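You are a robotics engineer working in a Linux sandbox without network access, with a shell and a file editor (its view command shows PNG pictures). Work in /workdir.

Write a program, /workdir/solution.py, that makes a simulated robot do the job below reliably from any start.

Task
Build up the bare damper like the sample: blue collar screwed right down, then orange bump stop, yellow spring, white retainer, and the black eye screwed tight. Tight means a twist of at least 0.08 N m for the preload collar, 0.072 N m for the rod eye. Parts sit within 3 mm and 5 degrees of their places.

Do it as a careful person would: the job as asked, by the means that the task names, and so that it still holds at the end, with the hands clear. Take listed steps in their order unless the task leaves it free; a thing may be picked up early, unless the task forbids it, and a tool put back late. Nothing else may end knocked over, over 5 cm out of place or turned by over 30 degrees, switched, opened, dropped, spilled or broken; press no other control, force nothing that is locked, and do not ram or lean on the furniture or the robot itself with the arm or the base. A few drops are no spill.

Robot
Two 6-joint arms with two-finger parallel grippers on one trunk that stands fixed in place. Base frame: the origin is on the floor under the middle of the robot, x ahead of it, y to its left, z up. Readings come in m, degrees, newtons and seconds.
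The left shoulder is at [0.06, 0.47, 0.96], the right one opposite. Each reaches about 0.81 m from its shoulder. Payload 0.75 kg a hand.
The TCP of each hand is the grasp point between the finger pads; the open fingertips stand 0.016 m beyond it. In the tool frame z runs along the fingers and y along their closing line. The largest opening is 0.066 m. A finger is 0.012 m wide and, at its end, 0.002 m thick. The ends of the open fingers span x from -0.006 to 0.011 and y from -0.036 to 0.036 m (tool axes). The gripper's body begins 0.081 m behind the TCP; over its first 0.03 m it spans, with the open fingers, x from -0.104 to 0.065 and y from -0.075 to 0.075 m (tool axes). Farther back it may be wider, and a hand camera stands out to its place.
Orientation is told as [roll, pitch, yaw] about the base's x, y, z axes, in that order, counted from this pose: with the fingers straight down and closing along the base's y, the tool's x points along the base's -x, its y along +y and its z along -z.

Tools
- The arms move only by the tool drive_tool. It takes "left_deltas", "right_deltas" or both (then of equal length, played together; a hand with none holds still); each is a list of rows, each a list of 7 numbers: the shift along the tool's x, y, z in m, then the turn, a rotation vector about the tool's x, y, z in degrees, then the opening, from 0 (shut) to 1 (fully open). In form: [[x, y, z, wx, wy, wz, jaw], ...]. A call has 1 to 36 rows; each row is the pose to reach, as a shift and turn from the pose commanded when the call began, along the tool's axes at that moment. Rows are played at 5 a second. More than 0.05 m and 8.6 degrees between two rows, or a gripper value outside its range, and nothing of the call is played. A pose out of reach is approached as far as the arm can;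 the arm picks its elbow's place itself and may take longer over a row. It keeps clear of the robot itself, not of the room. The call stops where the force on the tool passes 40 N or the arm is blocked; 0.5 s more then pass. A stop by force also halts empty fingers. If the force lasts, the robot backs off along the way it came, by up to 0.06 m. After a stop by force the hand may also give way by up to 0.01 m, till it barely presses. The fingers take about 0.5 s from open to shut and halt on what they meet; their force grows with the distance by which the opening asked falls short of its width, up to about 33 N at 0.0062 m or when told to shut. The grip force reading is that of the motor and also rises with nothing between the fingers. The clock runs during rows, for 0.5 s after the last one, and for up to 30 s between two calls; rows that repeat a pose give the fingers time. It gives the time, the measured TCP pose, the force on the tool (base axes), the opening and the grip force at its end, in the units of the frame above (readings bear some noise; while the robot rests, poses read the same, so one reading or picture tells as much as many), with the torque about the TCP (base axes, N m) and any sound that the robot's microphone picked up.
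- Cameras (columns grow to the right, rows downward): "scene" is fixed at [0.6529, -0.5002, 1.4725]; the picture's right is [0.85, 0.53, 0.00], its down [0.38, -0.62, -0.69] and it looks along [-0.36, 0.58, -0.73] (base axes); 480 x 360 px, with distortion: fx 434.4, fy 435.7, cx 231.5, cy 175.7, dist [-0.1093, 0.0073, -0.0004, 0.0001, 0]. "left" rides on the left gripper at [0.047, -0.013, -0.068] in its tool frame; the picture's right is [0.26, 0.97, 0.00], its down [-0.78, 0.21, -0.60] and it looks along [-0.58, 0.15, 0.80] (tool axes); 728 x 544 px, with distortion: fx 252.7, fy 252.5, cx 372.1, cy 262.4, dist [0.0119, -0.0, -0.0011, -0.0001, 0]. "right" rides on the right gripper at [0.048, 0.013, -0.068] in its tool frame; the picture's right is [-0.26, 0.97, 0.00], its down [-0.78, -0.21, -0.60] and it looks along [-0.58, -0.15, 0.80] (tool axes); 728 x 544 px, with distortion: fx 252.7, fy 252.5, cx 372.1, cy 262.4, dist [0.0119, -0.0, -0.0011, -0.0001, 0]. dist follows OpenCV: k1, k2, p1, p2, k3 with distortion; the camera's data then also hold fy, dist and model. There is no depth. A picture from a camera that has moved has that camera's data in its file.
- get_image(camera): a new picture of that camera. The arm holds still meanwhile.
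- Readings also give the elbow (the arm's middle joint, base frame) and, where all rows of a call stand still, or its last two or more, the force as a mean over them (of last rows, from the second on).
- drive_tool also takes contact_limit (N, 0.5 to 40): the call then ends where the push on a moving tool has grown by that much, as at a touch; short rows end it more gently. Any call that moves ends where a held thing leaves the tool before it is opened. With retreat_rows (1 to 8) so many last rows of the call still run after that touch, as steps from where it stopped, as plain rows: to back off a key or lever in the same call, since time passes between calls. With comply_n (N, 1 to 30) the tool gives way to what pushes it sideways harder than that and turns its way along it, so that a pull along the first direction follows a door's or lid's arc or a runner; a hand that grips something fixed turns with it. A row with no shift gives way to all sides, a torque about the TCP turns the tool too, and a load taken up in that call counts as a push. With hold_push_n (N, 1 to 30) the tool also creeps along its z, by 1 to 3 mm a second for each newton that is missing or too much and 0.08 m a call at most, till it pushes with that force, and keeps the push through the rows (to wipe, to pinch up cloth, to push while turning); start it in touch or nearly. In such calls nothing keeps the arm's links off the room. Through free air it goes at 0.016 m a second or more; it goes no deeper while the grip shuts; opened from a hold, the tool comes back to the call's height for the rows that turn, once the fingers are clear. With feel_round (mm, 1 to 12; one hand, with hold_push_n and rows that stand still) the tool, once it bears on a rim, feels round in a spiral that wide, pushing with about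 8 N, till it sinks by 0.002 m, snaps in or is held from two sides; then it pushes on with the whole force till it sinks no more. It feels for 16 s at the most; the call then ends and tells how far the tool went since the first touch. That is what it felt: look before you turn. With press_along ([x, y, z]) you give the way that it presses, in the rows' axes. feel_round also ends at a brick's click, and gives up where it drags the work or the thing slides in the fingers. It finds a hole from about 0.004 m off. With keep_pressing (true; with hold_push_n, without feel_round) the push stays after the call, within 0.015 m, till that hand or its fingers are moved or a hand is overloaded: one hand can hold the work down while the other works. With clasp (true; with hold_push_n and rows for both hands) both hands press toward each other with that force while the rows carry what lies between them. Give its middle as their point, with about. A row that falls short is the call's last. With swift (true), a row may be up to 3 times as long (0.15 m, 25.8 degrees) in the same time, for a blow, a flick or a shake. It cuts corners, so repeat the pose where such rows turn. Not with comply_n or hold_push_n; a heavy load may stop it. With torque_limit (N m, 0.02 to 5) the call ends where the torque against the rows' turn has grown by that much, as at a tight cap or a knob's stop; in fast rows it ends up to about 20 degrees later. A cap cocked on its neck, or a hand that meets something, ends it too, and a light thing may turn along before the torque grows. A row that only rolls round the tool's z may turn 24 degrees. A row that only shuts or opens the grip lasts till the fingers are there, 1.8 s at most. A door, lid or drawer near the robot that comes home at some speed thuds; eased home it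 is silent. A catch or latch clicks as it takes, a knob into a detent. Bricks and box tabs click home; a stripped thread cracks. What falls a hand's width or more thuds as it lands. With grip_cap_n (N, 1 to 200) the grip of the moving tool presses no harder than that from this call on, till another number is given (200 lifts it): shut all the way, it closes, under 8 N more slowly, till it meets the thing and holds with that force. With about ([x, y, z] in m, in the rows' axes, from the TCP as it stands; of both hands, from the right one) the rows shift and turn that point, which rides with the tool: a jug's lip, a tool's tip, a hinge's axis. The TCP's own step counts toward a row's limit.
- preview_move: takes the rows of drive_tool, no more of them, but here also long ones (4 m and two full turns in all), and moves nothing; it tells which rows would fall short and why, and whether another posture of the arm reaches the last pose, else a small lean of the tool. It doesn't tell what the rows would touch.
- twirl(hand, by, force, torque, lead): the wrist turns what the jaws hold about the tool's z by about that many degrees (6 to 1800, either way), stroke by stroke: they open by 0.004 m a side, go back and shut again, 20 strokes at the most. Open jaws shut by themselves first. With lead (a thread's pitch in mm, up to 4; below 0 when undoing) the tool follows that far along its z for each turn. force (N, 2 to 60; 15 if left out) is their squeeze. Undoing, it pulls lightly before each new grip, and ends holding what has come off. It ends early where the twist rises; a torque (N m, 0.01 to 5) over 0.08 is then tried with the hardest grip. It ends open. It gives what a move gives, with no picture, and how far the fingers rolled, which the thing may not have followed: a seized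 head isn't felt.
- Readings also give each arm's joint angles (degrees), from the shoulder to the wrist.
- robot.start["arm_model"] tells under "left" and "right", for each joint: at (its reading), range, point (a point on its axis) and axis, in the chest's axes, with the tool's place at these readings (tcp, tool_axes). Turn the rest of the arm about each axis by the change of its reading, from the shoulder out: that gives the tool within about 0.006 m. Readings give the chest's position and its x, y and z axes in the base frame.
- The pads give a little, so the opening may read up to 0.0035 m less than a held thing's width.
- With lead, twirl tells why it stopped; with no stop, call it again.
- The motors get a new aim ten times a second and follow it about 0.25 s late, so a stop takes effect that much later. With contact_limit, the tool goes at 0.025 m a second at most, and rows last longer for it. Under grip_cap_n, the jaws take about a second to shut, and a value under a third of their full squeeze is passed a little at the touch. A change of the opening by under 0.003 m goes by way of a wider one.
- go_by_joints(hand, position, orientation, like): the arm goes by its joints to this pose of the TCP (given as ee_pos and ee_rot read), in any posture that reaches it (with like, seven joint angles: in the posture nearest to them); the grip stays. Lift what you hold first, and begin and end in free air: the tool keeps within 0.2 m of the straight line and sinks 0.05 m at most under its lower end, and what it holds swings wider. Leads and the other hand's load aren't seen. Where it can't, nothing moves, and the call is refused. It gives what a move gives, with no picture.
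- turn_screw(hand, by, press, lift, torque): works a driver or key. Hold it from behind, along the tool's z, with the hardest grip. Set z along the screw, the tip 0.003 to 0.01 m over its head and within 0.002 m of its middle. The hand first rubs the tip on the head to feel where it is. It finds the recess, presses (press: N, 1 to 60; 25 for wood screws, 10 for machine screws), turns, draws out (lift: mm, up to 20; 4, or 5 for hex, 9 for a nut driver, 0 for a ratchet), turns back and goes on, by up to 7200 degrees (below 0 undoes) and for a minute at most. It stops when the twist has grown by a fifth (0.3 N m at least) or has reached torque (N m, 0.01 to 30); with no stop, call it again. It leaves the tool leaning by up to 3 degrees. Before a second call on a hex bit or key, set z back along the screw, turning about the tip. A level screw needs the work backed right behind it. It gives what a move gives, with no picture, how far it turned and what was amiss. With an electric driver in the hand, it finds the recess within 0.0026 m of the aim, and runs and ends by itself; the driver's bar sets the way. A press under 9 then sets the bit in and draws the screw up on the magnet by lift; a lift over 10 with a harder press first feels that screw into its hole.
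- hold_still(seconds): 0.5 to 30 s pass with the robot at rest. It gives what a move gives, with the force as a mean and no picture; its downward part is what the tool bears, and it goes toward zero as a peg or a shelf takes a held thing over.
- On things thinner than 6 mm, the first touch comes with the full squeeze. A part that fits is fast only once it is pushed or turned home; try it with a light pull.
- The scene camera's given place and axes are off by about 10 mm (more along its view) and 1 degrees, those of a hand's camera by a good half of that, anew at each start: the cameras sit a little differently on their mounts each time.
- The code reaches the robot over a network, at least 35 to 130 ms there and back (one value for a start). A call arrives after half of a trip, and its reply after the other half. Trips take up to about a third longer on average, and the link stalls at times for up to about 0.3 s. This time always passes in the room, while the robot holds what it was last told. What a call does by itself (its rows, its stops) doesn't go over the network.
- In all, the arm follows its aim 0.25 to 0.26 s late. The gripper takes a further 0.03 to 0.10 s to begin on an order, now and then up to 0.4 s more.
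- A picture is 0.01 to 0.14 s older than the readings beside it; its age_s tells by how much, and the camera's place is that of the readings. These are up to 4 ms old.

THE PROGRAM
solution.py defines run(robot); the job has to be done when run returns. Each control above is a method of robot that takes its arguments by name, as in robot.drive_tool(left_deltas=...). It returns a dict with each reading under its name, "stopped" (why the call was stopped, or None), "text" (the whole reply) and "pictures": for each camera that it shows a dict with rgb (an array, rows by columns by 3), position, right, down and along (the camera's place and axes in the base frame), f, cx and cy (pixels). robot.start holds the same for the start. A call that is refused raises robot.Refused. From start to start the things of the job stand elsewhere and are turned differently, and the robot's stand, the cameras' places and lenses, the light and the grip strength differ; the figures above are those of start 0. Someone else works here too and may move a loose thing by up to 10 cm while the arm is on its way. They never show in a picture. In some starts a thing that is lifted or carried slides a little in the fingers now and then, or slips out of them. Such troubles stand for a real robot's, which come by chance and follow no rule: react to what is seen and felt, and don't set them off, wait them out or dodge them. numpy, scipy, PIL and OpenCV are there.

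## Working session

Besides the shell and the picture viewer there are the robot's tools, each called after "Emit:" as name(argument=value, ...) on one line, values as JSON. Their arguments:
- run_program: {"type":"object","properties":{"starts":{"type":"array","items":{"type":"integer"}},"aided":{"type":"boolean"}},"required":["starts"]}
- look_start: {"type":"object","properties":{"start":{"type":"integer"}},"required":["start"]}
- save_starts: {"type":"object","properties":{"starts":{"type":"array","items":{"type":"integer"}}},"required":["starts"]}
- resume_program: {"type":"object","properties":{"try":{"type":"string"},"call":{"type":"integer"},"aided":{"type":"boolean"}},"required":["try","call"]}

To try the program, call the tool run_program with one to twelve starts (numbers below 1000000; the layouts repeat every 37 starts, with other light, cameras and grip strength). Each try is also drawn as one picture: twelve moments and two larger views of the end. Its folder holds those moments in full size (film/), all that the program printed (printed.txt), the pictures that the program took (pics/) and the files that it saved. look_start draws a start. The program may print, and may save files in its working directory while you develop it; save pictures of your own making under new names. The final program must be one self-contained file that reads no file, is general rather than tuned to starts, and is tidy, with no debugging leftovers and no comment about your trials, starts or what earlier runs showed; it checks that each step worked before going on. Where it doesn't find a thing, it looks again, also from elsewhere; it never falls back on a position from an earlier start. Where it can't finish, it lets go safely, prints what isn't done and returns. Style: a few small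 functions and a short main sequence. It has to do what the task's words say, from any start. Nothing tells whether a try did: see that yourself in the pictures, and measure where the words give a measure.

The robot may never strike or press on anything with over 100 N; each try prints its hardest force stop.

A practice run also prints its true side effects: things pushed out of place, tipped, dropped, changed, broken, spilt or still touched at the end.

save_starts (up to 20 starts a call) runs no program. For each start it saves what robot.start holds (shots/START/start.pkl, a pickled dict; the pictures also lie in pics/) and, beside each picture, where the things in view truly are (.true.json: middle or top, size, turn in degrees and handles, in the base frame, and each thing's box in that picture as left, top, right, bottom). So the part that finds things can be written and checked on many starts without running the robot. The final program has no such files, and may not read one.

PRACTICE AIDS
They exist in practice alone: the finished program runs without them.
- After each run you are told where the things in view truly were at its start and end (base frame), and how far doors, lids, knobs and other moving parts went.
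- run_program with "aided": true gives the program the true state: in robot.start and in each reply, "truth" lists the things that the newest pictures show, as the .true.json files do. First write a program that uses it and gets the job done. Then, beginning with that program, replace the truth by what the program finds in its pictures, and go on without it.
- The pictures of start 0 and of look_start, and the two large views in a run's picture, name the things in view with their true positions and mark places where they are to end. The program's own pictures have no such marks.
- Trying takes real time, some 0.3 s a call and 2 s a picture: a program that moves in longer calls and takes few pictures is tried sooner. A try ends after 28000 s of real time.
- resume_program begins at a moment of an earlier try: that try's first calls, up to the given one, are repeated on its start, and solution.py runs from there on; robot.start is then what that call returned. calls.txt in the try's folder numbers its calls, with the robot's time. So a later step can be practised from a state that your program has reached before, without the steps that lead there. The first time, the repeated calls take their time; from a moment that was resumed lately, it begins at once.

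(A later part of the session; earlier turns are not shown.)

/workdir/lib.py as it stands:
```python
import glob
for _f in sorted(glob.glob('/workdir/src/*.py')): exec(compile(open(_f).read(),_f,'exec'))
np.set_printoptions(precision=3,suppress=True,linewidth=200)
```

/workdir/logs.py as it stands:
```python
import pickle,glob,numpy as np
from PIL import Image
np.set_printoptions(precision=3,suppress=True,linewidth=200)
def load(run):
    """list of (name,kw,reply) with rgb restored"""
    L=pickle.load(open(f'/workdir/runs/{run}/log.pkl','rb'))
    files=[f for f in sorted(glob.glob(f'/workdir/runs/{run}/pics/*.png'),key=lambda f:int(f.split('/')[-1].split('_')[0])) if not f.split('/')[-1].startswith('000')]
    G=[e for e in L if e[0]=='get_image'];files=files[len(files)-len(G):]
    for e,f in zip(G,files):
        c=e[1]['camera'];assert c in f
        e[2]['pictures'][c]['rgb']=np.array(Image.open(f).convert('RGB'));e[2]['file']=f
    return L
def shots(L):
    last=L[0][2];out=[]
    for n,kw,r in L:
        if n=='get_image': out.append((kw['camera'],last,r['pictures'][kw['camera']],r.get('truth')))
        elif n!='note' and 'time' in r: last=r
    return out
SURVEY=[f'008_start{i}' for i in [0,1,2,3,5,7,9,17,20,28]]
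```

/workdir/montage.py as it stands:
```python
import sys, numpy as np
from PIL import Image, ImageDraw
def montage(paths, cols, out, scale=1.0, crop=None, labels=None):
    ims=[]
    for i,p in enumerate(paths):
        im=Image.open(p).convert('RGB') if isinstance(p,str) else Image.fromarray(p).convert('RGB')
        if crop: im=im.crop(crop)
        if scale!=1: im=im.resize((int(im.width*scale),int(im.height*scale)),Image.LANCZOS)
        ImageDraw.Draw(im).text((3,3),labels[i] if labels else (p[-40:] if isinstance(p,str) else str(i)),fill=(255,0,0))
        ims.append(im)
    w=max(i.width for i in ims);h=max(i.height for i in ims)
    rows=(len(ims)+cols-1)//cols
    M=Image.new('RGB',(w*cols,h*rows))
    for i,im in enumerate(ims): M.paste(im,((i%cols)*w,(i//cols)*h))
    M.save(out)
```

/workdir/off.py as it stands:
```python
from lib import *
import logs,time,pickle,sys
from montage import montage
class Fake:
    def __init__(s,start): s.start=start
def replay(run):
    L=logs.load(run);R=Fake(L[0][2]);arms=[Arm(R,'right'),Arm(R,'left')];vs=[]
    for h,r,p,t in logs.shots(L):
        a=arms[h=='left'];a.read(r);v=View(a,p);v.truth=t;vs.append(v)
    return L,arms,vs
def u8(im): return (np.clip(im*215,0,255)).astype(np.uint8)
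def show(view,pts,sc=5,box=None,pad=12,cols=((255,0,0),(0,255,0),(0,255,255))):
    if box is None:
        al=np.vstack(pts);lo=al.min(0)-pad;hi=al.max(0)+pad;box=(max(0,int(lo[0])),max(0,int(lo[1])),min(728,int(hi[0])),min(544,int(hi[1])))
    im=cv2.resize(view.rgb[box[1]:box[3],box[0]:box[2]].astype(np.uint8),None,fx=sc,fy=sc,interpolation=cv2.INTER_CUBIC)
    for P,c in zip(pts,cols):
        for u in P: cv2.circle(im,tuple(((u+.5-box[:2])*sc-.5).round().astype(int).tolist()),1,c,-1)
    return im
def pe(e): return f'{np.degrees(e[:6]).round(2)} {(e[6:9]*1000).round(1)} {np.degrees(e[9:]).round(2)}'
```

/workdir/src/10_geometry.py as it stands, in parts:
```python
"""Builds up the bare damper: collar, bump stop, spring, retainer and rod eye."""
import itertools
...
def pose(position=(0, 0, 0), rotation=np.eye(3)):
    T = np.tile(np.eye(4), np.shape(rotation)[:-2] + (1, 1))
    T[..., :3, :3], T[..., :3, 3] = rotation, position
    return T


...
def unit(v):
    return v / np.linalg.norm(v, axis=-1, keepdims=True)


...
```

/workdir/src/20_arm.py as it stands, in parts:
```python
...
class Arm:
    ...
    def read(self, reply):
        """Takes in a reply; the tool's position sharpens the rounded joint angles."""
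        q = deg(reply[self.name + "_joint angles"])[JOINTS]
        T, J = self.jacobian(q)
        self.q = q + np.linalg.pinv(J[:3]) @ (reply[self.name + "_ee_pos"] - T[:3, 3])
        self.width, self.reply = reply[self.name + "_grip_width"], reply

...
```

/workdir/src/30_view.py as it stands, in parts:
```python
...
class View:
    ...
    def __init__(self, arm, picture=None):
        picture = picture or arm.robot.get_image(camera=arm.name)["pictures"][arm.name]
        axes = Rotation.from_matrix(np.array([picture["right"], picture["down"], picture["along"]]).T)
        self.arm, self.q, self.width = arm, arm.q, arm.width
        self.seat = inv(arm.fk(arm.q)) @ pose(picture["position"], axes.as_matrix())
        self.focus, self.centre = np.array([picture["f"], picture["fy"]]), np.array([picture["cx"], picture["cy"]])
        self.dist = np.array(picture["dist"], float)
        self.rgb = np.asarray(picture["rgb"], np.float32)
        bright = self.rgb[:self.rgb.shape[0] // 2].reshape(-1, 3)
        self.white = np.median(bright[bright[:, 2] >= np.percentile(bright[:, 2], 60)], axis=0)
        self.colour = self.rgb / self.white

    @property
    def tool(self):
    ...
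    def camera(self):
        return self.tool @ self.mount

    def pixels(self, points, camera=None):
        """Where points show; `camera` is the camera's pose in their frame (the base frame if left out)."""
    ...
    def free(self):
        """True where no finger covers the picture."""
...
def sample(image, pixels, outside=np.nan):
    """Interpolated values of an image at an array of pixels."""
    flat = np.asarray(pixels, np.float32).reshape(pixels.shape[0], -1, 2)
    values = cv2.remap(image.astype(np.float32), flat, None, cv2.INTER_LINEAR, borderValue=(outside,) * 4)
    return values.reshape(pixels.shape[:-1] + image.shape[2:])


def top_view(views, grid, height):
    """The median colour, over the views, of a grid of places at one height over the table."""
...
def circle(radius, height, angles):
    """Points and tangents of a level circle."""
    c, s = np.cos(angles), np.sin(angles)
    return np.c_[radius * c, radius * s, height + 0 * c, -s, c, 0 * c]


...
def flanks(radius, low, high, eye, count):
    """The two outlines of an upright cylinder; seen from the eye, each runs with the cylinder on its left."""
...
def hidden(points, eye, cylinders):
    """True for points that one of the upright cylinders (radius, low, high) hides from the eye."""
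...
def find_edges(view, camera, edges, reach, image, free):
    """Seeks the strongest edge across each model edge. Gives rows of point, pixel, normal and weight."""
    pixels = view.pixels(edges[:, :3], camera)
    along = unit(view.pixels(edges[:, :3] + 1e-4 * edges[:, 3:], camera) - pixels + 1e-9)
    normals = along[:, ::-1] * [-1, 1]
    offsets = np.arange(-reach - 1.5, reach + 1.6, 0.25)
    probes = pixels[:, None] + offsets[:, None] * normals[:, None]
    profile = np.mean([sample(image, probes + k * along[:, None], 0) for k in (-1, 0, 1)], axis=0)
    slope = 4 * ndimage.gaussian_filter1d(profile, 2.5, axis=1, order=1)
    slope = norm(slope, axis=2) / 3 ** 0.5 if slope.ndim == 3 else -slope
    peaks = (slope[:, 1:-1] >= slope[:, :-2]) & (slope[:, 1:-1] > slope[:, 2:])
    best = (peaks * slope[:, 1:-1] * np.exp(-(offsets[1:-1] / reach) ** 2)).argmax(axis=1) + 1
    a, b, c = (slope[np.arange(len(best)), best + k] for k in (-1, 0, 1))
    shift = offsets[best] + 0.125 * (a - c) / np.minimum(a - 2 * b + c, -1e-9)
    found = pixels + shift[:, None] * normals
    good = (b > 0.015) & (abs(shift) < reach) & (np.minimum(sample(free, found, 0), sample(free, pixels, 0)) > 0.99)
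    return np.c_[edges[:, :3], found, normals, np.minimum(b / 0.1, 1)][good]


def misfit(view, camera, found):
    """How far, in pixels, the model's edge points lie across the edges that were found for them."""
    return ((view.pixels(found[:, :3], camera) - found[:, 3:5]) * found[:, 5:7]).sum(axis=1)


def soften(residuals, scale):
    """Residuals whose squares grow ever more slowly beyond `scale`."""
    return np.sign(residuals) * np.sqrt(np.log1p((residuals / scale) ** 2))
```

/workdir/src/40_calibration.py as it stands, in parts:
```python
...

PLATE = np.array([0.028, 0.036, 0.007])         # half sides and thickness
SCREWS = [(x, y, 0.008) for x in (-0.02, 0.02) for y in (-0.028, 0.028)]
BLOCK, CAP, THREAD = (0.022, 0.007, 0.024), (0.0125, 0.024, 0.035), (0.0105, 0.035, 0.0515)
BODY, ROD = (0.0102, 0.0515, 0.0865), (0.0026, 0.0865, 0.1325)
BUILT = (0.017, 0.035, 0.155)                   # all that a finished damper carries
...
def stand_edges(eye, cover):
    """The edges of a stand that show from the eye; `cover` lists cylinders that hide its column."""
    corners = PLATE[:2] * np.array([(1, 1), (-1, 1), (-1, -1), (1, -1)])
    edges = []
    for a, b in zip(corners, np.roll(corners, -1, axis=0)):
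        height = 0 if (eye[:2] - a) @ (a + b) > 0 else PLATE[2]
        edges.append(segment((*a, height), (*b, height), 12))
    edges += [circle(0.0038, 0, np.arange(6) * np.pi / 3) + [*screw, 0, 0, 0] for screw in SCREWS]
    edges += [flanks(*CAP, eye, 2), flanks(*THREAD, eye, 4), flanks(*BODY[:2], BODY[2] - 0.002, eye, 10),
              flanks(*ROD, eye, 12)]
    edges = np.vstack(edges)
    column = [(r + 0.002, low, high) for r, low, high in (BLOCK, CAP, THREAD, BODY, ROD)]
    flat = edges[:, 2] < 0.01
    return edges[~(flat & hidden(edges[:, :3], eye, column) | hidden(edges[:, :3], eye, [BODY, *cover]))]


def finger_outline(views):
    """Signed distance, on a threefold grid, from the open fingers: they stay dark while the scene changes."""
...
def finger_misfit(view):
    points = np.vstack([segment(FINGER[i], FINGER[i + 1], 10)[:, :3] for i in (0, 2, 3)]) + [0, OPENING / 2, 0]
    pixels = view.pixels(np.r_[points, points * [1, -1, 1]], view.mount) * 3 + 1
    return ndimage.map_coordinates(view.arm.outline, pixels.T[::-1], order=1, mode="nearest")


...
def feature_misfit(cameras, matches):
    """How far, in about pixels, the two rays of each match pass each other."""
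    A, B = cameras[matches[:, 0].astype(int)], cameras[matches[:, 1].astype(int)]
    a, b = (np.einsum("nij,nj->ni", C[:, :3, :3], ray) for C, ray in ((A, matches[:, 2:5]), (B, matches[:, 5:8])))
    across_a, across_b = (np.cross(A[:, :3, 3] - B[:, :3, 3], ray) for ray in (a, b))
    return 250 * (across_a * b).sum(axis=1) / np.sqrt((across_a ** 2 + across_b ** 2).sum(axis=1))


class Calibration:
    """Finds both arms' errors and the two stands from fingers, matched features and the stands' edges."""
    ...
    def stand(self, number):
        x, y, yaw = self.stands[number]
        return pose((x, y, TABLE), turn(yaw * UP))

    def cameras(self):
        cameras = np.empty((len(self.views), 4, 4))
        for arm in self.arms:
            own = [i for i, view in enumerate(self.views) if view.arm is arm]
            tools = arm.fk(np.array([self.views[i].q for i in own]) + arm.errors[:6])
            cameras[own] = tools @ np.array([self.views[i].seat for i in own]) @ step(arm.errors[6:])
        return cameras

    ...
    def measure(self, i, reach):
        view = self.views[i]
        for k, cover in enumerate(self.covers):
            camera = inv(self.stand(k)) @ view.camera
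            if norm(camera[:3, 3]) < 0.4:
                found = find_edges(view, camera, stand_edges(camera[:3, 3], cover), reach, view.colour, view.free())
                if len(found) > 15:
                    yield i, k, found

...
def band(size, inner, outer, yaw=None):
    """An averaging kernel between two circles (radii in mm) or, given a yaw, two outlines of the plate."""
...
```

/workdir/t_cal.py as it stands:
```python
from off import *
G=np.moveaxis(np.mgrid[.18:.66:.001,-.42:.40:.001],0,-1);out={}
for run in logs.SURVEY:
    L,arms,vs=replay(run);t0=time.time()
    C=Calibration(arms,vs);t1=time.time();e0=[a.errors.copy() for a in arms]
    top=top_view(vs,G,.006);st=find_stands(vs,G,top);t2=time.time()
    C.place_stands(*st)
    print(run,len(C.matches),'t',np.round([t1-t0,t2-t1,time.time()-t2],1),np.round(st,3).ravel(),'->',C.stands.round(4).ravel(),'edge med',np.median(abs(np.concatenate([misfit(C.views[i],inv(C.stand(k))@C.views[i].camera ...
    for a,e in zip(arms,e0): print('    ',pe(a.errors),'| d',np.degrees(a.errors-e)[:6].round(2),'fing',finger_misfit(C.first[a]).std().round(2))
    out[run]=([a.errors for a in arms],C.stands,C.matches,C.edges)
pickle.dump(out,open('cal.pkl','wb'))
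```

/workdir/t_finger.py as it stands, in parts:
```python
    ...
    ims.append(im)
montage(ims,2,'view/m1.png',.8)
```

```bash
cd /workdir; cat > t_dims.py <<'EOF'
from off import *
import lib
O=pickle.load(open('cal.pkl','rb'))
names=['a','b','h','sx','sy','sz','rs','rcap','rthr','rbody','rrod','table','biasR','biasL']
def deform(X,d):
    X=X.copy();r=norm(X[:,:2],axis=1);pl=(X[:,2]<.0075);sc=(X[:,2]>.0075)&(X[:,2]<.01);col=X[:,2]>.01
    ea=pl&(abs(abs(X[:,0])-PLATE[0])<1e-6);eb=pl&~ea;o=np.zeros_like(X)
    o[ea,0]+=np.sign(X[ea,0])*d[0];o[eb,1]+=np.sign(X[eb,1])*d[1];o[pl&(X[:,2]>.001),2]+=d[2]
    s=np.sign(X[sc,:2]);o[sc,:2]+=s*d[3:5]+unit(X[sc,:2]-s*SCREWS[3][:2])*d[6];o[sc,2]+=d[5]
    for k,c in enumerate([CAP,THREAD,BODY,ROD]):
        m=col&(abs(r-c[0])<1e-6);o[m,:2]+=X[m,:2]/c[0]*d[7+k]
    o[:,2]+=d[11]
    return X+o
R=[]
for run in logs.SURVEY:
    L,arms,vs=replay(run);E,S,M,ED=O[run]
    for a in arms: a.outline=finger_outline([v for v in vs if v.arm is a])
    R.append((run,arms,vs,E,S,M))
for gam in [1,2.2]:
  Hs=np.zeros((12,12));gs=np.zeros(12)
  for run,arms,vs,E,S,M in R:
    C=Calibration.__new__(Calibration);C.arms=arms;C.views=vs;C.stands=S;C.covers=[[],[BUILT]];C.matches=M
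    for a,e in zip(arms,E): a.errors=e
    for v in vs: v.colour=(v.rgb/v.white)**gam
    ED=[e for i in range(16) for e in C.measure(i,1.5)]
    pol=[np.sign(sample(vs[i].colour.mean(2),(f[:,3:5]+f[:,5:7])[None])-sample(vs[i].colour.mean(2),(f[:,3:5]-f[:,5:7])[None]))[0] for i,k,f in ED]
    B=[np.array([deform(f[:,:3],np.eye(12)[j]*1e-3)-f[:,:3] for j in range(12)]) for i,k,f in ED]
    def res(x):
        arms[0].errors,arms[1].errors,C.stands=x[:12],x[12:24],x[24:30].reshape(2,3);c=C.cameras();d=x[30:];T=[inv(C.stand(k)) for k in (0,1)]
        return np.concatenate([x[:24]/np.tile(SPREAD,2),d/1,.7*soften(feature_misfit(c,M),.4),soften(finger_misfit(vs[0]),.4),soften(finger_misfit(vs[8]),.4)]+[soften(misfit(vs[i],T[k]@c[i],np.c_[f[:,:3]+np.tensordot(d[:12],b,1),f[:,3:]])+np.nan_to_num(p)*d[12+i//8],.4)*f[:,7] for (i,k,f),p,b in zip(ED,pol,B)])
    r=least_squares(res,np.r_[E[0],E[1],S.ravel(),np.zeros(14)],x_scale=np.r_[SPREAD,SPREAD,[.003,.003,.03]*2,np.ones(14)],max_nfev=10,ftol=1e-4)
    print(gam,run[4:].ljust(8),round(r.cost),r.x[24:27].round(4),r.x[30:].round(2))
print(names)
EOF
python t_dims.py
```

```text
1 start0   671 [ 0.474 -0.002  0.786] [-0.   -0.06 -0.95  0.04  0.35 -0.81 -0.17  0.07  0.56  0.15  0.32 -2.23 -0.16 -0.06]
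1 start1   702 [ 0.436 -0.038  0.009] [-0.02 -0.08 -1.06  0.04  0.1  -0.42 -0.3   0.08  0.35  0.18  0.33  1.48 -0.02 -0.24]
1 start2   611 [0.485 0.004 3.129] [ 0.01 -0.02 -0.87  0.06  0.25 -0.76 -0.15 -0.12  0.35  0.19  0.36 -0.2  -0.19 -0.13]
1 start3   744 [ 0.436 -0.095  3.125] [-0.05 -0.1  -1.02  0.05  0.09 -0.56 -0.15 -0.92  0.56  0.17  0.33  1.48 -0.14 -0.17]
1 start5   626 [ 0.434 -0.088  0.007] [-0.06 -0.1  -0.91  0.1   0.09 -0.49 -0.25 -0.27  0.49  0.12  0.31  1.08 -0.1  -0.06]
1 start7   615 [ 0.436  0.008 -0.006] [-0.09 -0.1  -0.85  0.07  0.18 -0.42 -0.15 -0.33  0.46  0.17  0.33  2.33 -0.04 -0.18]
1 start9   552 [ 0.487 -0.041 -0.002] [-0.1  -0.15 -0.78  0.12  0.24 -0.31 -0.1   0.17  0.46  0.12  0.31  0.91 -0.11  0.  ]
1 start17  667 [0.481 0.06  0.766] [-0.06 -0.02 -0.58  0.04  0.31 -0.25 -0.19  0.16  0.37  0.16  0.35  0.96 -0.16 -0.05]
1 start20  540 [ 0.434 -0.139  0.005] [-0.01 -0.04 -0.79  0.08  0.24 -0.24 -0.17 -0.23  0.45  0.21  0.38 -0.61 -0.11 -0.05]
1 start28  670 [0.436 0.063 0.003] [-0.12 -0.1  -0.74  0.08  0.09 -0.42 -0.19  0.07  0.56  0.16  0.28  1.05 -0.02 -0.13]
2.2 start0   658 [ 0.474 -0.002  0.786] [ 0.06 -0.02 -0.41  0.04  0.39 -0.59 -0.18  0.11  0.54  0.13  0.32 -2.59 -0.01  0.05]
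2.2 start1   693 [ 0.436 -0.038  0.009] [-0.   -0.06 -0.85  0.04  0.09 -0.34 -0.27  0.14  0.33  0.13  0.31  1.28  0.05  0.03]
2.2 start2   581 [0.485 0.004 3.129] [ 0.04  0.02 -0.55  0.06  0.2  -0.53  0.01 -0.26  0.24  0.13  0.34 -0.4   0.03  0.03]
2.2 start3   730 [ 0.436 -0.095  3.125] [-0.   -0.04 -0.6   0.05  0.13 -0.37  0.01 -0.84  0.64  0.11  0.24  1.36  0.08  0.03]
2.2 start5   602 [ 0.434 -0.088  0.006] [-0.07 -0.07 -0.42  0.06  0.06 -0.24 -0.18 -0.73  0.5   0.07  0.25  0.85  0.05  0.1 ]
2.2 start7   594 [ 0.436  0.008 -0.006] [-0.03 -0.07 -0.6   0.05  0.2  -0.32 -0.08 -0.53  0.45  0.1   0.26  2.12  0.04  0.08]
2.2 start9   545 [ 0.487 -0.041 -0.002] [-0.03 -0.09 -0.5   0.13  0.26 -0.28 -0.08  0.14  0.49  0.1   0.31  0.66  0.05  0.06]
2.2 start17  652 [0.481 0.06  0.766] [-0.05  0.03 -0.28  0.05  0.33 -0.21 -0.21  0.29  0.39  0.14  0.33  0.63  0.    0.02]
2.2 start20  522 [ 0.434 -0.139  0.006] [ 0.04  0.01 -0.57  0.09  0.26 -0.11 -0.15 -1.04  0.48  0.16  0.36 -0.78  0.01  0.05]
2.2 start28  657 [0.436 0.063 0.003] [-0.08 -0.06 -0.41  0.06  0.04 -0.35 -0.18  0.32  0.56  0.12  0.27  0.84  0.07  0.02]
['a', 'b', 'h', 'sx', 'sy', 'sz', 'rs', 'rcap', 'rthr', 'rbody', 'rrod', 'table', 'biasR', 'biasL']
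```

```bash
cd /workdir; python - <<'EOF'
import re
p='src/40_calibration.py';s=open(p).read()
s=s.replace("[0.028, 0.036, 0.007]) ","[0.028, 0.036, 0.0065])").replace("(x, y, 0.008) for x in (-0.02, 0.02) for y in (-0.028, 0.028)","(x, y, 0.0077) for x in (-0.02, 0.02) for y in (-0.028, 0.028)")
s=s.replace("(0.0105, 0.035, 0.0515)","(0.011, 0.035, 0.0515)").replace("(0.0102, 0.0515, 0.0865), (0.0026,","(0.0103, 0.0515, 0.0865), (0.0029,").replace("circle(0.0038","circle(0.0037").replace("reach, view.colour, view.free()","reach, view.linear, view.free()")
open(p,'w').write(s)
p='src/30_view.py';s=open(p).read()
s=s.replace("        self.colour = self.rgb / self.white\n","        self.colour = self.rgb / self.white\n        self.linear = self.colour ** 2.2\n")
s=s.replace("good = (b > 0.015)","good = (b > 0.012)").replace("np.minimum(b / 0.1, 1)","np.minimum(b / 0.08, 1)")
open(p,'w').write(s)
EOF
python t_cal.py | grep start | cut -c1-170
cat > t_tmp.py <<'EOF'
from off import *
O=pickle.load(open('cal.pkl','rb'))
ims=[];rows={}
for run in logs.SURVEY[:5]:
    L,arms,vs=replay(run)
    for a,e in zip(arms,O[run][0]): a.errors=e
    T={t['name']:t for v in vs for t in v.truth}
    if run==logs.SURVEY[0]: print(T['rod eye'],T['preload collar'],T['bump stop'],T['coil spring'],T['spring retainer'],sep='\n')
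    for n in ['rod eye','spring retainer','bump stop']:
        c=np.array(T[n]['centre']);ok=[v for v in vs if sample(v.free(),v.pixels(c[None])[None],0)[0,0]>.9]
        ok.sort(key=lambda v:norm(v.camera[:3,3]-c))
        for v in ok[:2]:
            u=v.pixels(c).astype(int);ims.append(show(v,[],5,(u[0]-28,max(0,u[1]-28),u[0]+28,u[1]+28)))
montage(ims,6,'view/m1.png')
EOF
python t_tmp.py
```

```text
008_start0 2235 t [2.5 1.8 1.7] [ 0.47  -0.002  0.785  0.61  -0.107  0.785] -> [ 0.473 -0.003  0.785  0.612 -0.106  0.785] edge med 0.17 feat 0.29
008_start1 1498 t [2.1 1.6 1.5] [ 0.438 -0.037  0.052  0.464 -0.215  0.   ] -> [ 0.436 -0.038  0.009  0.463 -0.213  0.011] edge med 0.21 feat 0.39
008_start2 2041 t [2.2 1.4 1.6] [ 0.485  0.003  3.089  0.507 -0.171  3.089] -> [ 0.485  0.004  3.13   0.508 -0.171  3.13 ] edge med 0.16 feat 0.23
008_start3 2054 t [2.2 1.5 1.1] [ 0.435 -0.095  3.089  0.457 -0.268  0.052] -> [ 0.436 -0.095  3.126  0.458 -0.271 -0.013] edge med 0.22 feat 0.28
008_start5 1894 t [2.1 1.6 0.9] [ 0.435 -0.087  0.052  0.461 -0.261  0.052] -> [ 0.434 -0.088  0.005  0.46  -0.263  0.007] edge med 0.16 feat 0.25
008_start7 1586 t [2.1 1.6 1.1] [ 0.437  0.008  0.     0.461 -0.167  0.   ] -> [ 0.436  0.008 -0.006  0.46  -0.167 -0.005] edge med 0.18 feat 0.28
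008_start9 1498 t [1.9 1.4 0.9] [ 0.487 -0.04   0.     0.512 -0.215  0.   ] -> [ 0.487 -0.041 -0.003  0.511 -0.216 -0.003] edge med 0.17 feat 0.31
008_start17 1729 t [2.2 1.6 1.1] [ 0.478  0.061  0.785  0.616 -0.046  0.785] -> [ 0.481  0.061  0.767  0.62  -0.047  0.769] edge med 0.2 feat 0.34
008_start20 1777 t [2.  1.4 1.1] [ 0.433 -0.137  0.     0.458 -0.31   0.052] -> [ 0.434 -0.138  0.006  0.46  -0.313  0.007] edge med 0.17 feat 0.25
008_start28 1963 t [2.1 1.5 1. ] [ 0.436  0.062  0.     0.461 -0.112  0.   ] -> [ 0.436  0.063  0.002  0.461 -0.112  0.003] edge med 0.18 feat 0.23
{'name': 'rod eye', 'centre': [0.415, -0.05, 0.765], 'size': [0.014, 0.014, 0.03], 'yaw': 19.0, 'tilt': 0, 'foot_top_z': [0.75, 0.78]}
{'name': 'preload collar', 'centre': [0.384, 0.054, 0.754], 'size': [0.033, 0.033, 0.009], 'yaw': -77.0, 'tilt': 0, 'foot_top_z': [0.75, 0.759]}
{'name': 'bump stop', 'centre': [0.316, 0.022, 0.756], 'size': [0.016, 0.016, 0.012], 'yaw': -69.0, 'tilt': 0, 'foot_top_z': [0.75, 0.762]}
{'name': 'coil spring', 'centre': [0.354, 0.153, 0.787], 'size': [0.029, 0.029, 0.074], 'yaw': -109.0, 'tilt': 0, 'foot_top_z': [0.75, 0.824]}
{'name': 'spring retainer', 'centre': [0.524, -0.143, 0.754], 'size': [0.031, 0.031, 0.009], 'yaw': -100.0, 'tilt': 0, 'foot_top_z': [0.75, 0.759]}
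```

View /workdir/view/m1.png

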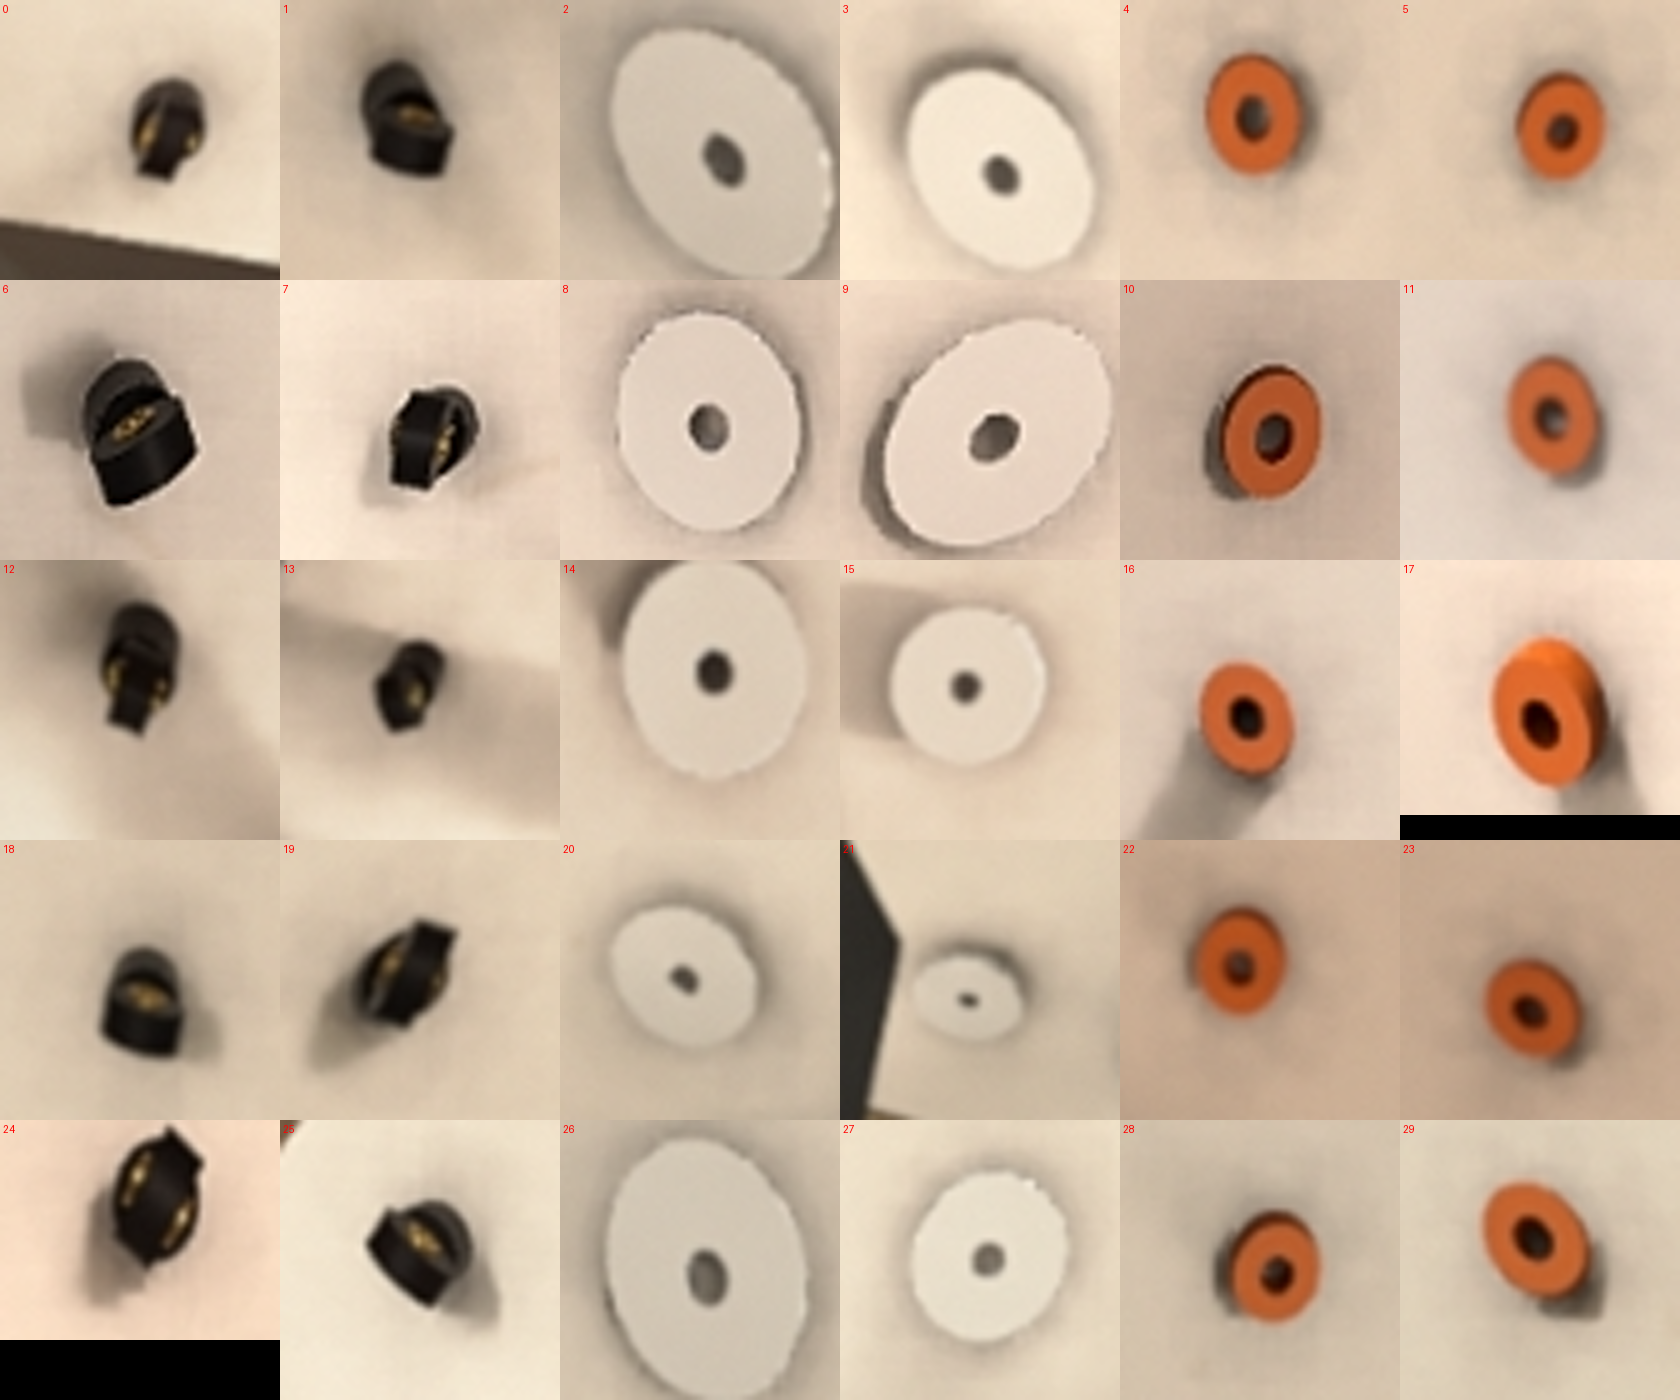

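```bash
cd /workdir
cat > src/50_parts.py <<'EOF'


# ---------------------------------------------------------------- finding the parts

class Part:
    """A loose part. Its frame has the origin in the middle of its foot and z along its axis."""

    def __init__(self, name, rings, bore, seat, tips, hold):
        self.name, self.rings, self.bore = name, np.array(rings) / 1000, bore / 1000
        self.radius, self.height = self.rings[:, 0].max(), self.rings[:, 2].max()
        self.seat = seat / 1000                 # its foot over the table when it is in place
        self.tips = tips / 1000                 # the lowest fingertip over its foot when it is held
        self.hold = hold / 1000                 # from the fingertips back to the middle of the grip
        self.place = None                       # its pose on the table


COLLAR = Part("blue collar", [(16.5, 0, 9)], bore=11, seat=35, tips=1.5, hold=3.5)
STOP = Part("orange bump stop", [(8, 0, 12)], bore=3.2, seat=86.5, tips=2.5, hold=4.5)
SPRING = Part("yellow spring", [(14.5, 0, 74)], bore=12, seat=44, tips=48, hold=10)
RETAINER = Part("white retainer", [(11.5, 0, 5), (15.5, 5, 9)], bore=3.2, seat=113, tips=2, hold=3.5)
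EYE = Part("black rod eye", [(7, 0, 16), (7, 16, 30)], bore=3, seat=122, tips=5, hold=5)
PARTS = [COLLAR, STOP, SPRING, RETAINER, EYE]
GRID = np.moveaxis(np.mgrid[0.18:0.66:0.001, -0.42:0.40:0.001], 0, -1)


def likeness(part, colour):
    """From 0 to 1, how well colours (the table's white being 1, 1, 1) fit a part."""
    r, g, b = np.moveaxis(colour, -1, 0)
    orange = (r - g) / (r + g + 0.1)
    value = {COLLAR: ((b - r) / (b + r + 0.1) - 0.15) / 0.15,
             STOP: (orange - 0.12) / 0.08,
             SPRING: np.minimum((g - b) / (g + b + 0.1) - 0.08, 0.3 - 1.5 * orange) / 0.12,
             EYE: (0.55 - b) / 0.25 * (b > 0),
             RETAINER: np.minimum(b - 0.45, 0.3 - abs(r - b)) / 0.15}[part]
    return np.clip(value, 0, 1).astype(np.float32)


def part_scores(part, views, grid):
    """For each place of the grid, how much the views look as if the part stood there."""
    def mean(image, inner, outer):
        return cv2.filter2D(image, -1, band(int(outer) + 1, inner, outer))

    radius, bore = 1000 * part.radius, 1000 * part.bore
    top = top_view(views, grid, min(part.height, 0.009))
    table, own = likeness(RETAINER, top), likeness(part, top)
    if part is RETAINER:
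        grey = top.mean(axis=2)
        face = mean(grey, bore + 2, radius - 2)
        rough = np.sqrt(abs(mean(grey ** 2, bore + 2, radius - 2) - face ** 2))
        return (2.5 * (face - mean(grey, 0, bore - 1) - 3 * rough) / (face + 0.1)) * mean(table, bore + 2, radius)
    inside = mean(own, 0 if part in (SPRING, EYE) else bore + 0.5, radius - 1)
    if part.height > 0.02:
        inside = np.sqrt(abs(inside * mean(likeness(part, top_view(views, grid, part.height - 0.008)), 0, radius - 1)))
    return inside * mean(table, radius + 4, radius + 10) ** 2 * (1 - mean(own, radius + 3, radius + 8))


def find_part(part, views, stands):
    """Where on the table the part stands, or None."""
    scores = part_scores(part, views, GRID)
    for stand in stands:
        scores[norm(GRID - stand[:2], axis=2) < 0.03] = 0
    best = np.unravel_index(scores.argmax(), scores.shape)
    return pose((*GRID[best], TABLE)) if scores[best] > 0.3 else None
EOF
cat > t_find.py <<'EOF'
from off import *
O=pickle.load(open('cal.pkl','rb'))
NAMES=dict(zip(PARTS,['preload collar','bump stop','coil spring','spring retainer','rod eye']))
for run in logs.SURVEY:
    L,arms,vs=replay(run)
    for a,e in zip(arms,O[run][0]): a.errors=e
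    T={t['name']:t for v in vs for t in v.truth}
    for sub in (vs,[vs[i] for i in (1,3,9,11)]):
      o=[]
      for p in PARTS:
        s=part_scores(p,sub,GRID)
        for st in O[run][1]: s[norm(GRID-st[:2],axis=2)<.03]=0
        near=norm(GRID-T[NAMES[p]]['centre'][:2],axis=2)<.025
        b=np.unravel_index(np.where(near,s,-1).argmax(),s.shape);w=np.unravel_index(np.where(near,-1,s).argmax(),s.shape)
        o.append('%.2f/%.2f e%2d %s'%(s[b],s[w],1000*norm(GRID[b]-T[NAMES[p]]['centre'][:2]),'!'+str(GRID[w].round(2)) if s[w]>.6*s[b] else ''))
      print(run[4:].ljust(8),' | '.join(o))
EOF
time python t_find.py
```

```text
start0   1.00/0.44 e 4  | 1.00/0.69 e 5 ![0.47 0.17] | 0.38/0.17 e 3  | 1.06/0.76 e 5 ![0.59 0.36] | 0.99/0.57 e 4 
start0   1.00/0.26 e 5  | 1.00/0.77 e 5 ![0.47 0.17] | 0.31/0.18 e 6  | 0.98/0.20 e 5  | 0.81/0.96 e 5 ![0.31 0.02]
start1   1.00/0.26 e 2  | 1.00/0.72 e 1 ![0.56 0.05] | 0.36/0.26 e 1 ![ 0.5  -0.25] | 1.11/0.26 e 1  | 0.83/0.46 e 2 
start1   1.00/0.20 e 2  | 1.00/0.65 e 2 ![0.56 0.09] | 0.37/0.32 e 3 ![ 0.5  -0.24] | 1.14/0.34 e 2  | 0.60/0.97 e 2 ![0.3  0.02]
start2   0.92/0.11 e 5  | 0.99/0.72 e 5 ![0.61 0.09] | 0.40/0.28 e 6 ![ 0.55 -0.19] | 1.21/1.17 e 5 ![0.66 0.4 ] | 0.90/0.35 e 7 
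start2   0.98/0.11 e 6  | 0.99/0.77 e 5 ![0.61 0.09] | 0.35/0.13 e 8  | 1.15/0.32 e 5  | 0.53/0.74 e 8 ![0.36 0.1 ]
start3   1.00/0.28 e 6  | 1.00/0.71 e 6 ![ 0.56 -0.01] | 0.45/0.26 e 7  | 1.09/1.17 e 4 ![ 0.66 -0.42] | 0.99/0.31 e 4 
start3   0.94/0.16 e 6  | 1.00/0.27 e 5  | 0.32/0.18 e 6  | 1.00/0.41 e 4  | 0.98/0.82 e 3 ![0.38 0.03]
start5   1.00/0.32 e 4  | 1.00/0.69 e 3 ![0.56 0.04] | 0.29/0.44 e 3 ![ 0.49 -0.32] | 1.15/0.14 e 2  | 0.84/0.34 e 1 
start5   0.99/0.23 e 5  | 1.00/0.41 e 4  | 0.30/0.22 e 4 ![ 0.49 -0.31] | 1.21/0.07 e 2  | 0.92/0.80 e 1 ![0.34 0.09]
start7   1.00/0.18 e 4  | 1.00/0.68 e 2 ![0.56 0.1 ] | 0.52/0.18 e 4  | 1.18/0.26 e 3  | 0.97/0.38 e 1 
start7   1.00/0.19 e 4  | 1.00/0.72 e 2 ![0.56 0.1 ] | 0.39/0.21 e 4  | 1.11/0.48 e 2  | 0.99/0.73 e 1 ![0.32 0.1 ]
start9   1.00/0.13 e 2  | 1.00/0.80 e 2 ![0.61 0.05] | 0.50/0.28 e 4  | 1.29/0.94 e 1 ![ 0.66 -0.42] | 0.95/0.69 e 3 ![ 0.41 -0.01]
start9   1.00/0.13 e 2  | 1.00/0.78 e 1 ![0.61 0.08] | 0.36/0.21 e 3  | 1.34/0.74 e 1  | 0.97/0.75 e 3 ![ 0.41 -0.01]
start17  0.98/0.36 e 7  | 0.98/0.75 e 7 ![0.51 0.21] | 0.49/0.14 e 6  | 1.19/0.48 e 7  | 0.93/0.66 e 7 ![0.56 0.34]
start17  0.87/0.21 e 8  | 1.00/0.76 e 6 ![0.48 0.24] | 0.43/0.12 e 4  | 1.26/0.61 e 6  | 0.69/0.72 e 7 ![0.24 0.09]
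start20  1.00/0.32 e 2  | 0.99/0.75 e 1 ![ 0.56 -0.01] | 0.65/0.32 e 2  | 1.30/2.26 e 3 ![0.66 0.4 ] | 0.99/0.74 e 1 ![ 0.28 -0.1 ]
start20  1.00/0.14 e 2  | 1.00/0.69 e 2 ![ 0.56 -0.05] | 0.56/0.09 e 1  | 1.27/0.30 e 3  | 0.59/0.82 e 3 ![ 0.28 -0.1 ]
start28  1.00/0.18 e 2  | 0.98/0.70 e 0 ![0.56 0.15] | 0.33/0.13 e 1  | 1.19/0.88 e 3 ![0.64 0.39] | 0.98/0.47 e 2 
start28  1.00/0.16 e 2  | 0.84/0.71 e 1 ![0.56 0.15] | 0.21/0.22 e 6 ![ 0.5  -0.14] | 1.20/0.06 e 3  | 1.00/0.49 e 3 
real	1m18.197s
user	1m12.267s
sys	0m6.040s
```

```bash
cd /workdir; python - <<'EOF'
p='src/50_parts.py';s=open(p).read()
s=s[:s.index('def likeness')]+'''def likeness(part, colour):
    """From 0 to 1, how well colours (the table's white being 1, 1, 1) fit a part."""
    r, g, b = np.moveaxis(colour, -1, 0)
    orange = (r - g) / (r + g + 0.1)
    value = {COLLAR: lambda: ((b - r) / (b + r + 0.1) - 0.15) / 0.15,
             STOP: lambda: (orange - 0.12) / 0.08,
             SPRING: lambda: np.minimum((g - b) / (g + b + 0.1) - 0.06, 0.28 - 1.5 * orange) / 0.1,
             RETAINER: lambda: np.minimum(b - 0.4, 0.3 - abs(r - b)) / 0.15,
             EYE: lambda: np.minimum(0.55 - np.maximum(r, b), 0.25 - abs(r - b)) / 0.15}[part]()
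    value = np.clip(value, 0, 1).astype(np.float32)
    return cv2.morphologyEx(value, cv2.MORPH_CLOSE, np.ones((9, 9))) if part is SPRING else value


def outline(part, eye):
    """The edges of a part's outline seen from the eye (in its frame), each with the part on its left."""
    edges, facing = [], np.arctan2(eye[1], eye[0])
    for radius, low, high in part.rings:
        half = np.arccos(min(1, radius / norm(eye[:2])))
        near, far = np.linspace(-half, half, 18)[1:-1], np.linspace(half, 2 * np.pi - half, 22)[1:-1]
        edges.append(flanks(radius, low, high, eye, int(np.clip((high - low) * 800, 4, 20))))
        for height, above in ((low, -1), (high, 1)):
            behind = (eye[2] - height) * above > 0
            edges.append(circle(radius, height, facing + (far if behind else near)) * [1, 1, 1, *[-above * (-1) ** behind] * 3])
    edges = np.vstack(edges)
    points = edges[:, :3]
    beyond = ~hidden(points, eye, part.rings) & ~hidden(points, 2 * points - eye, part.rings)
    return edges[beyond]


def agreement(part, view, camera):
    """From 0 to 1, how much the view looks as if the part were there; None where it would not show."""
    edges = outline(part, camera[:3, 3])
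    pixels = view.pixels(edges[:, :3], camera)
    middle, free = view.pixels(part.height / 2 * UP, camera), view.free()
    own = likeness(part, view.colour)
    inner, outer = middle + 0.7 * (pixels - middle), pixels + unit(pixels - middle) * 0.004 * view.focus / norm(camera[:3, 3])
    shows = np.minimum(sample(free, inner[None], 0), sample(free, outer[None], 0))[0] > 0.99
    if shows.mean() < 0.3:
        return None
    inside, outside = (sample(own, p[None, shows]).mean() for p in (inner, outer))
    if part is RETAINER:
        grey, hole = view.colour.mean(axis=2), view.pixels(part.height * UP, camera)
        darkest = np.nanmin(sample(grey, hole + np.mgrid[-2:3, -2:3].T, 1))
        return inside * np.clip(3 * (1 - darkest / np.median(sample(grey, inner[None, shows]))), 0, 1)
    return inside * (1 - outside)


def candidates(part, top):
    """The likeliest places of a part in a top view, with their scores."""
    def mean(image, inner, outer):
        return cv2.filter2D(image, -1, band(int(outer) + 1, inner, outer), borderType=cv2.BORDER_CONSTANT)

    radius, bore, table = 1000 * part.radius, 1000 * part.bore, likeness(RETAINER, top)
    if part is RETAINER:
        grey = top.mean(axis=2)
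        face = mean(grey, bore + 2, radius - 2)
        rough = np.sqrt(abs(mean(grey ** 2, bore + 2, radius - 2) - face ** 2))
        scores = np.clip(2.5 * (face - mean(grey, 0, bore - 1) - 3 * rough) / (face + 0.1), 0, 1)
        scores *= mean(table, bore + 2, radius + 8) ** 2
    else:
        scores = mean(likeness(part, top), 0 if part in (SPRING, EYE) else bore + 0.5, radius)
        scores *= (0.1 + 0.9 * mean(table, radius + 3, radius + 10)) ** (1 if part is SPRING else 2)
    for _ in range(5):
        best = np.unravel_index(scores.argmax(), scores.shape)
        yield GRID[best], scores[best]
        scores[norm(GRID - GRID[best], axis=2) < 0.01] = 0


def rank_places(part, views, top, stands):
    """Places where the part may stand, best first, with how well the top view and the single views bear it out."""
    ranked = []
    for (x, y), score in candidates(part, top):
        place = pose((x, y, TABLE))
        votes = [agreement(part, view, inv(place) @ view.camera) for view in views]
        votes = [vote for vote in votes if vote is not None]
        if votes and norm(stands[:, :2] - (x, y), axis=1).min() > 0.03:
            ranked.append((np.sqrt(score) * np.percentile(votes, 35), place))
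    return sorted(ranked, key=lambda entry: -entry[0])
'''
open(p,'w').write(s)
EOF
cat > t_find.py <<'EOF'
from off import *
O=pickle.load(open('cal.pkl','rb'))
NAMES=dict(zip(PARTS,['preload collar','bump stop','coil spring','spring retainer','rod eye']))
for run in logs.SURVEY:
    L,arms,vs=replay(run)
    for a,e in zip(arms,O[run][0]): a.errors=e
    T={t['name']:t for v in vs for t in v.truth}
    for sub in (vs,[vs[i] for i in (1,3,9,11)]):
      o=[];top=top_view(sub,GRID,.009)
      for p in PARTS:
        R=rank_places(p,sub,top,O[run][1]);d=[norm(r[1][:2,3]-T[NAMES[p]]['centre'][:2]) for r in R]
        g=[(r[0],e) for r,e in zip(R,d) if e<.025] or [(0,1)];b=[r for r,e in zip(R,d) if e>=.025] or [(0,np.eye(4))]
        o.append('%.2f/%.2f e%2d %s'%(g[0][0],b[0][0],1000*g[0][1],'!'+str(b[0][1][:2,3].round(2)) if b[0][0]>.6*g[0][0] else ''))
      print(run[4:].ljust(8),' | '.join(o))
EOF
time python t_find.py
```

```text
start0   0.90/0.32 e 5  | 1.00/0.24 e 4  | 0.85/0.00 e 3  | 1.00/0.32 e 5  | 0.88/0.34 e 4 
start0   0.91/0.34 e 5  | 1.00/0.37 e 4  | 0.88/0.12 e 6  | 0.99/0.36 e 5  | 0.81/0.31 e 4 
start1   0.92/0.25 e 2  | 0.99/0.24 e 1  | 0.77/0.00 e 1  | 1.00/0.48 e 1  | 0.78/0.23 e 2 
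start1   0.94/0.26 e 2  | 0.98/0.29 e 2  | 0.85/0.34 e 3  | 1.00/0.54 e 2  | 0.54/0.29 e 4 
start2   0.81/0.00 e 5  | 0.99/0.29 e 4  | 0.85/0.12 e 5  | 1.00/0.01 e 6  | 0.69/0.21 e 5 
start2   0.89/0.00 e 5  | 0.98/0.32 e 5  | 0.81/0.23 e 7  | 1.00/0.47 e 6  | 0.79/0.26 e 6 
start3   0.83/0.22 e 5  | 0.99/0.18 e 5  | 0.81/0.25 e 7  | 0.70/0.03 e 4  | 0.90/0.32 e 4 
start3   0.91/0.08 e 6  | 0.99/0.00 e 5  | 0.81/0.27 e 6  | 0.97/0.50 e 4  | 0.84/0.36 e 4 
start5   0.84/0.25 e 4  | 0.99/0.26 e 2  | 0.78/0.15 e 3  | 1.00/0.15 e 2  | 0.82/0.28 e 1 
start5   0.84/0.20 e 4  | 1.00/0.03 e 3  | 0.84/0.47 e 5  | 1.00/0.24 e 3  | 0.81/0.37 e 1 
start7   0.87/0.22 e 4  | 0.99/0.25 e 2  | 0.80/0.02 e 3  | 1.00/0.36 e 3  | 0.90/0.22 e 2 
start7   0.97/0.24 e 4  | 0.98/0.39 e 2  | 0.80/0.23 e 4  | 1.00/0.05 e 3  | 0.85/0.37 e 3 
start9   0.90/0.07 e 2  | 1.00/0.40 e 2  | 0.86/0.19 e 3  | 1.00/0.07 e 0  | 0.77/0.29 e 3 
start9   0.85/0.04 e 2  | 0.99/0.45 e 2  | 0.90/0.26 e 2  | 1.00/0.11 e 1  | 0.86/0.30 e 3 
start17  0.95/nan e 7  | 0.95/0.37 e 6  | 0.73/0.00 e 6  | 1.00/0.00 e 7  | 0.81/0.33 e 7 
start17  0.91/0.22 e 7  | 0.99/0.46 e 6  | 0.85/0.19 e 4  | 1.00/0.02 e 7  | 0.74/0.38 e 7 
start20  0.92/0.25 e 2  | 0.99/0.33 e 1  | 0.85/0.22 e 1  | 1.00/0.43 e 2  | 0.87/0.31 e 1 
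start20  0.93/0.00 e 2  | 0.99/0.33 e 2  | 0.91/0.00 e 1  | 0.95/0.38 e 2  | 0.83/0.42 e 3 
start28  0.96/0.22 e 2  | 0.98/0.16 e 1  | 0.78/0.22 e 1  | 1.00/0.68 e 2 ![0.62 0.39] | 0.86/0.27 e 2 
start28  0.93/0.23 e 2  | 0.89/0.40 e 1  | 0.87/0.34 e 1  | 1.00/0.05 e 3  | 0.87/0.31 e 2 
real	0m45.780s
user	0m39.925s
sys	0m2.067s
```

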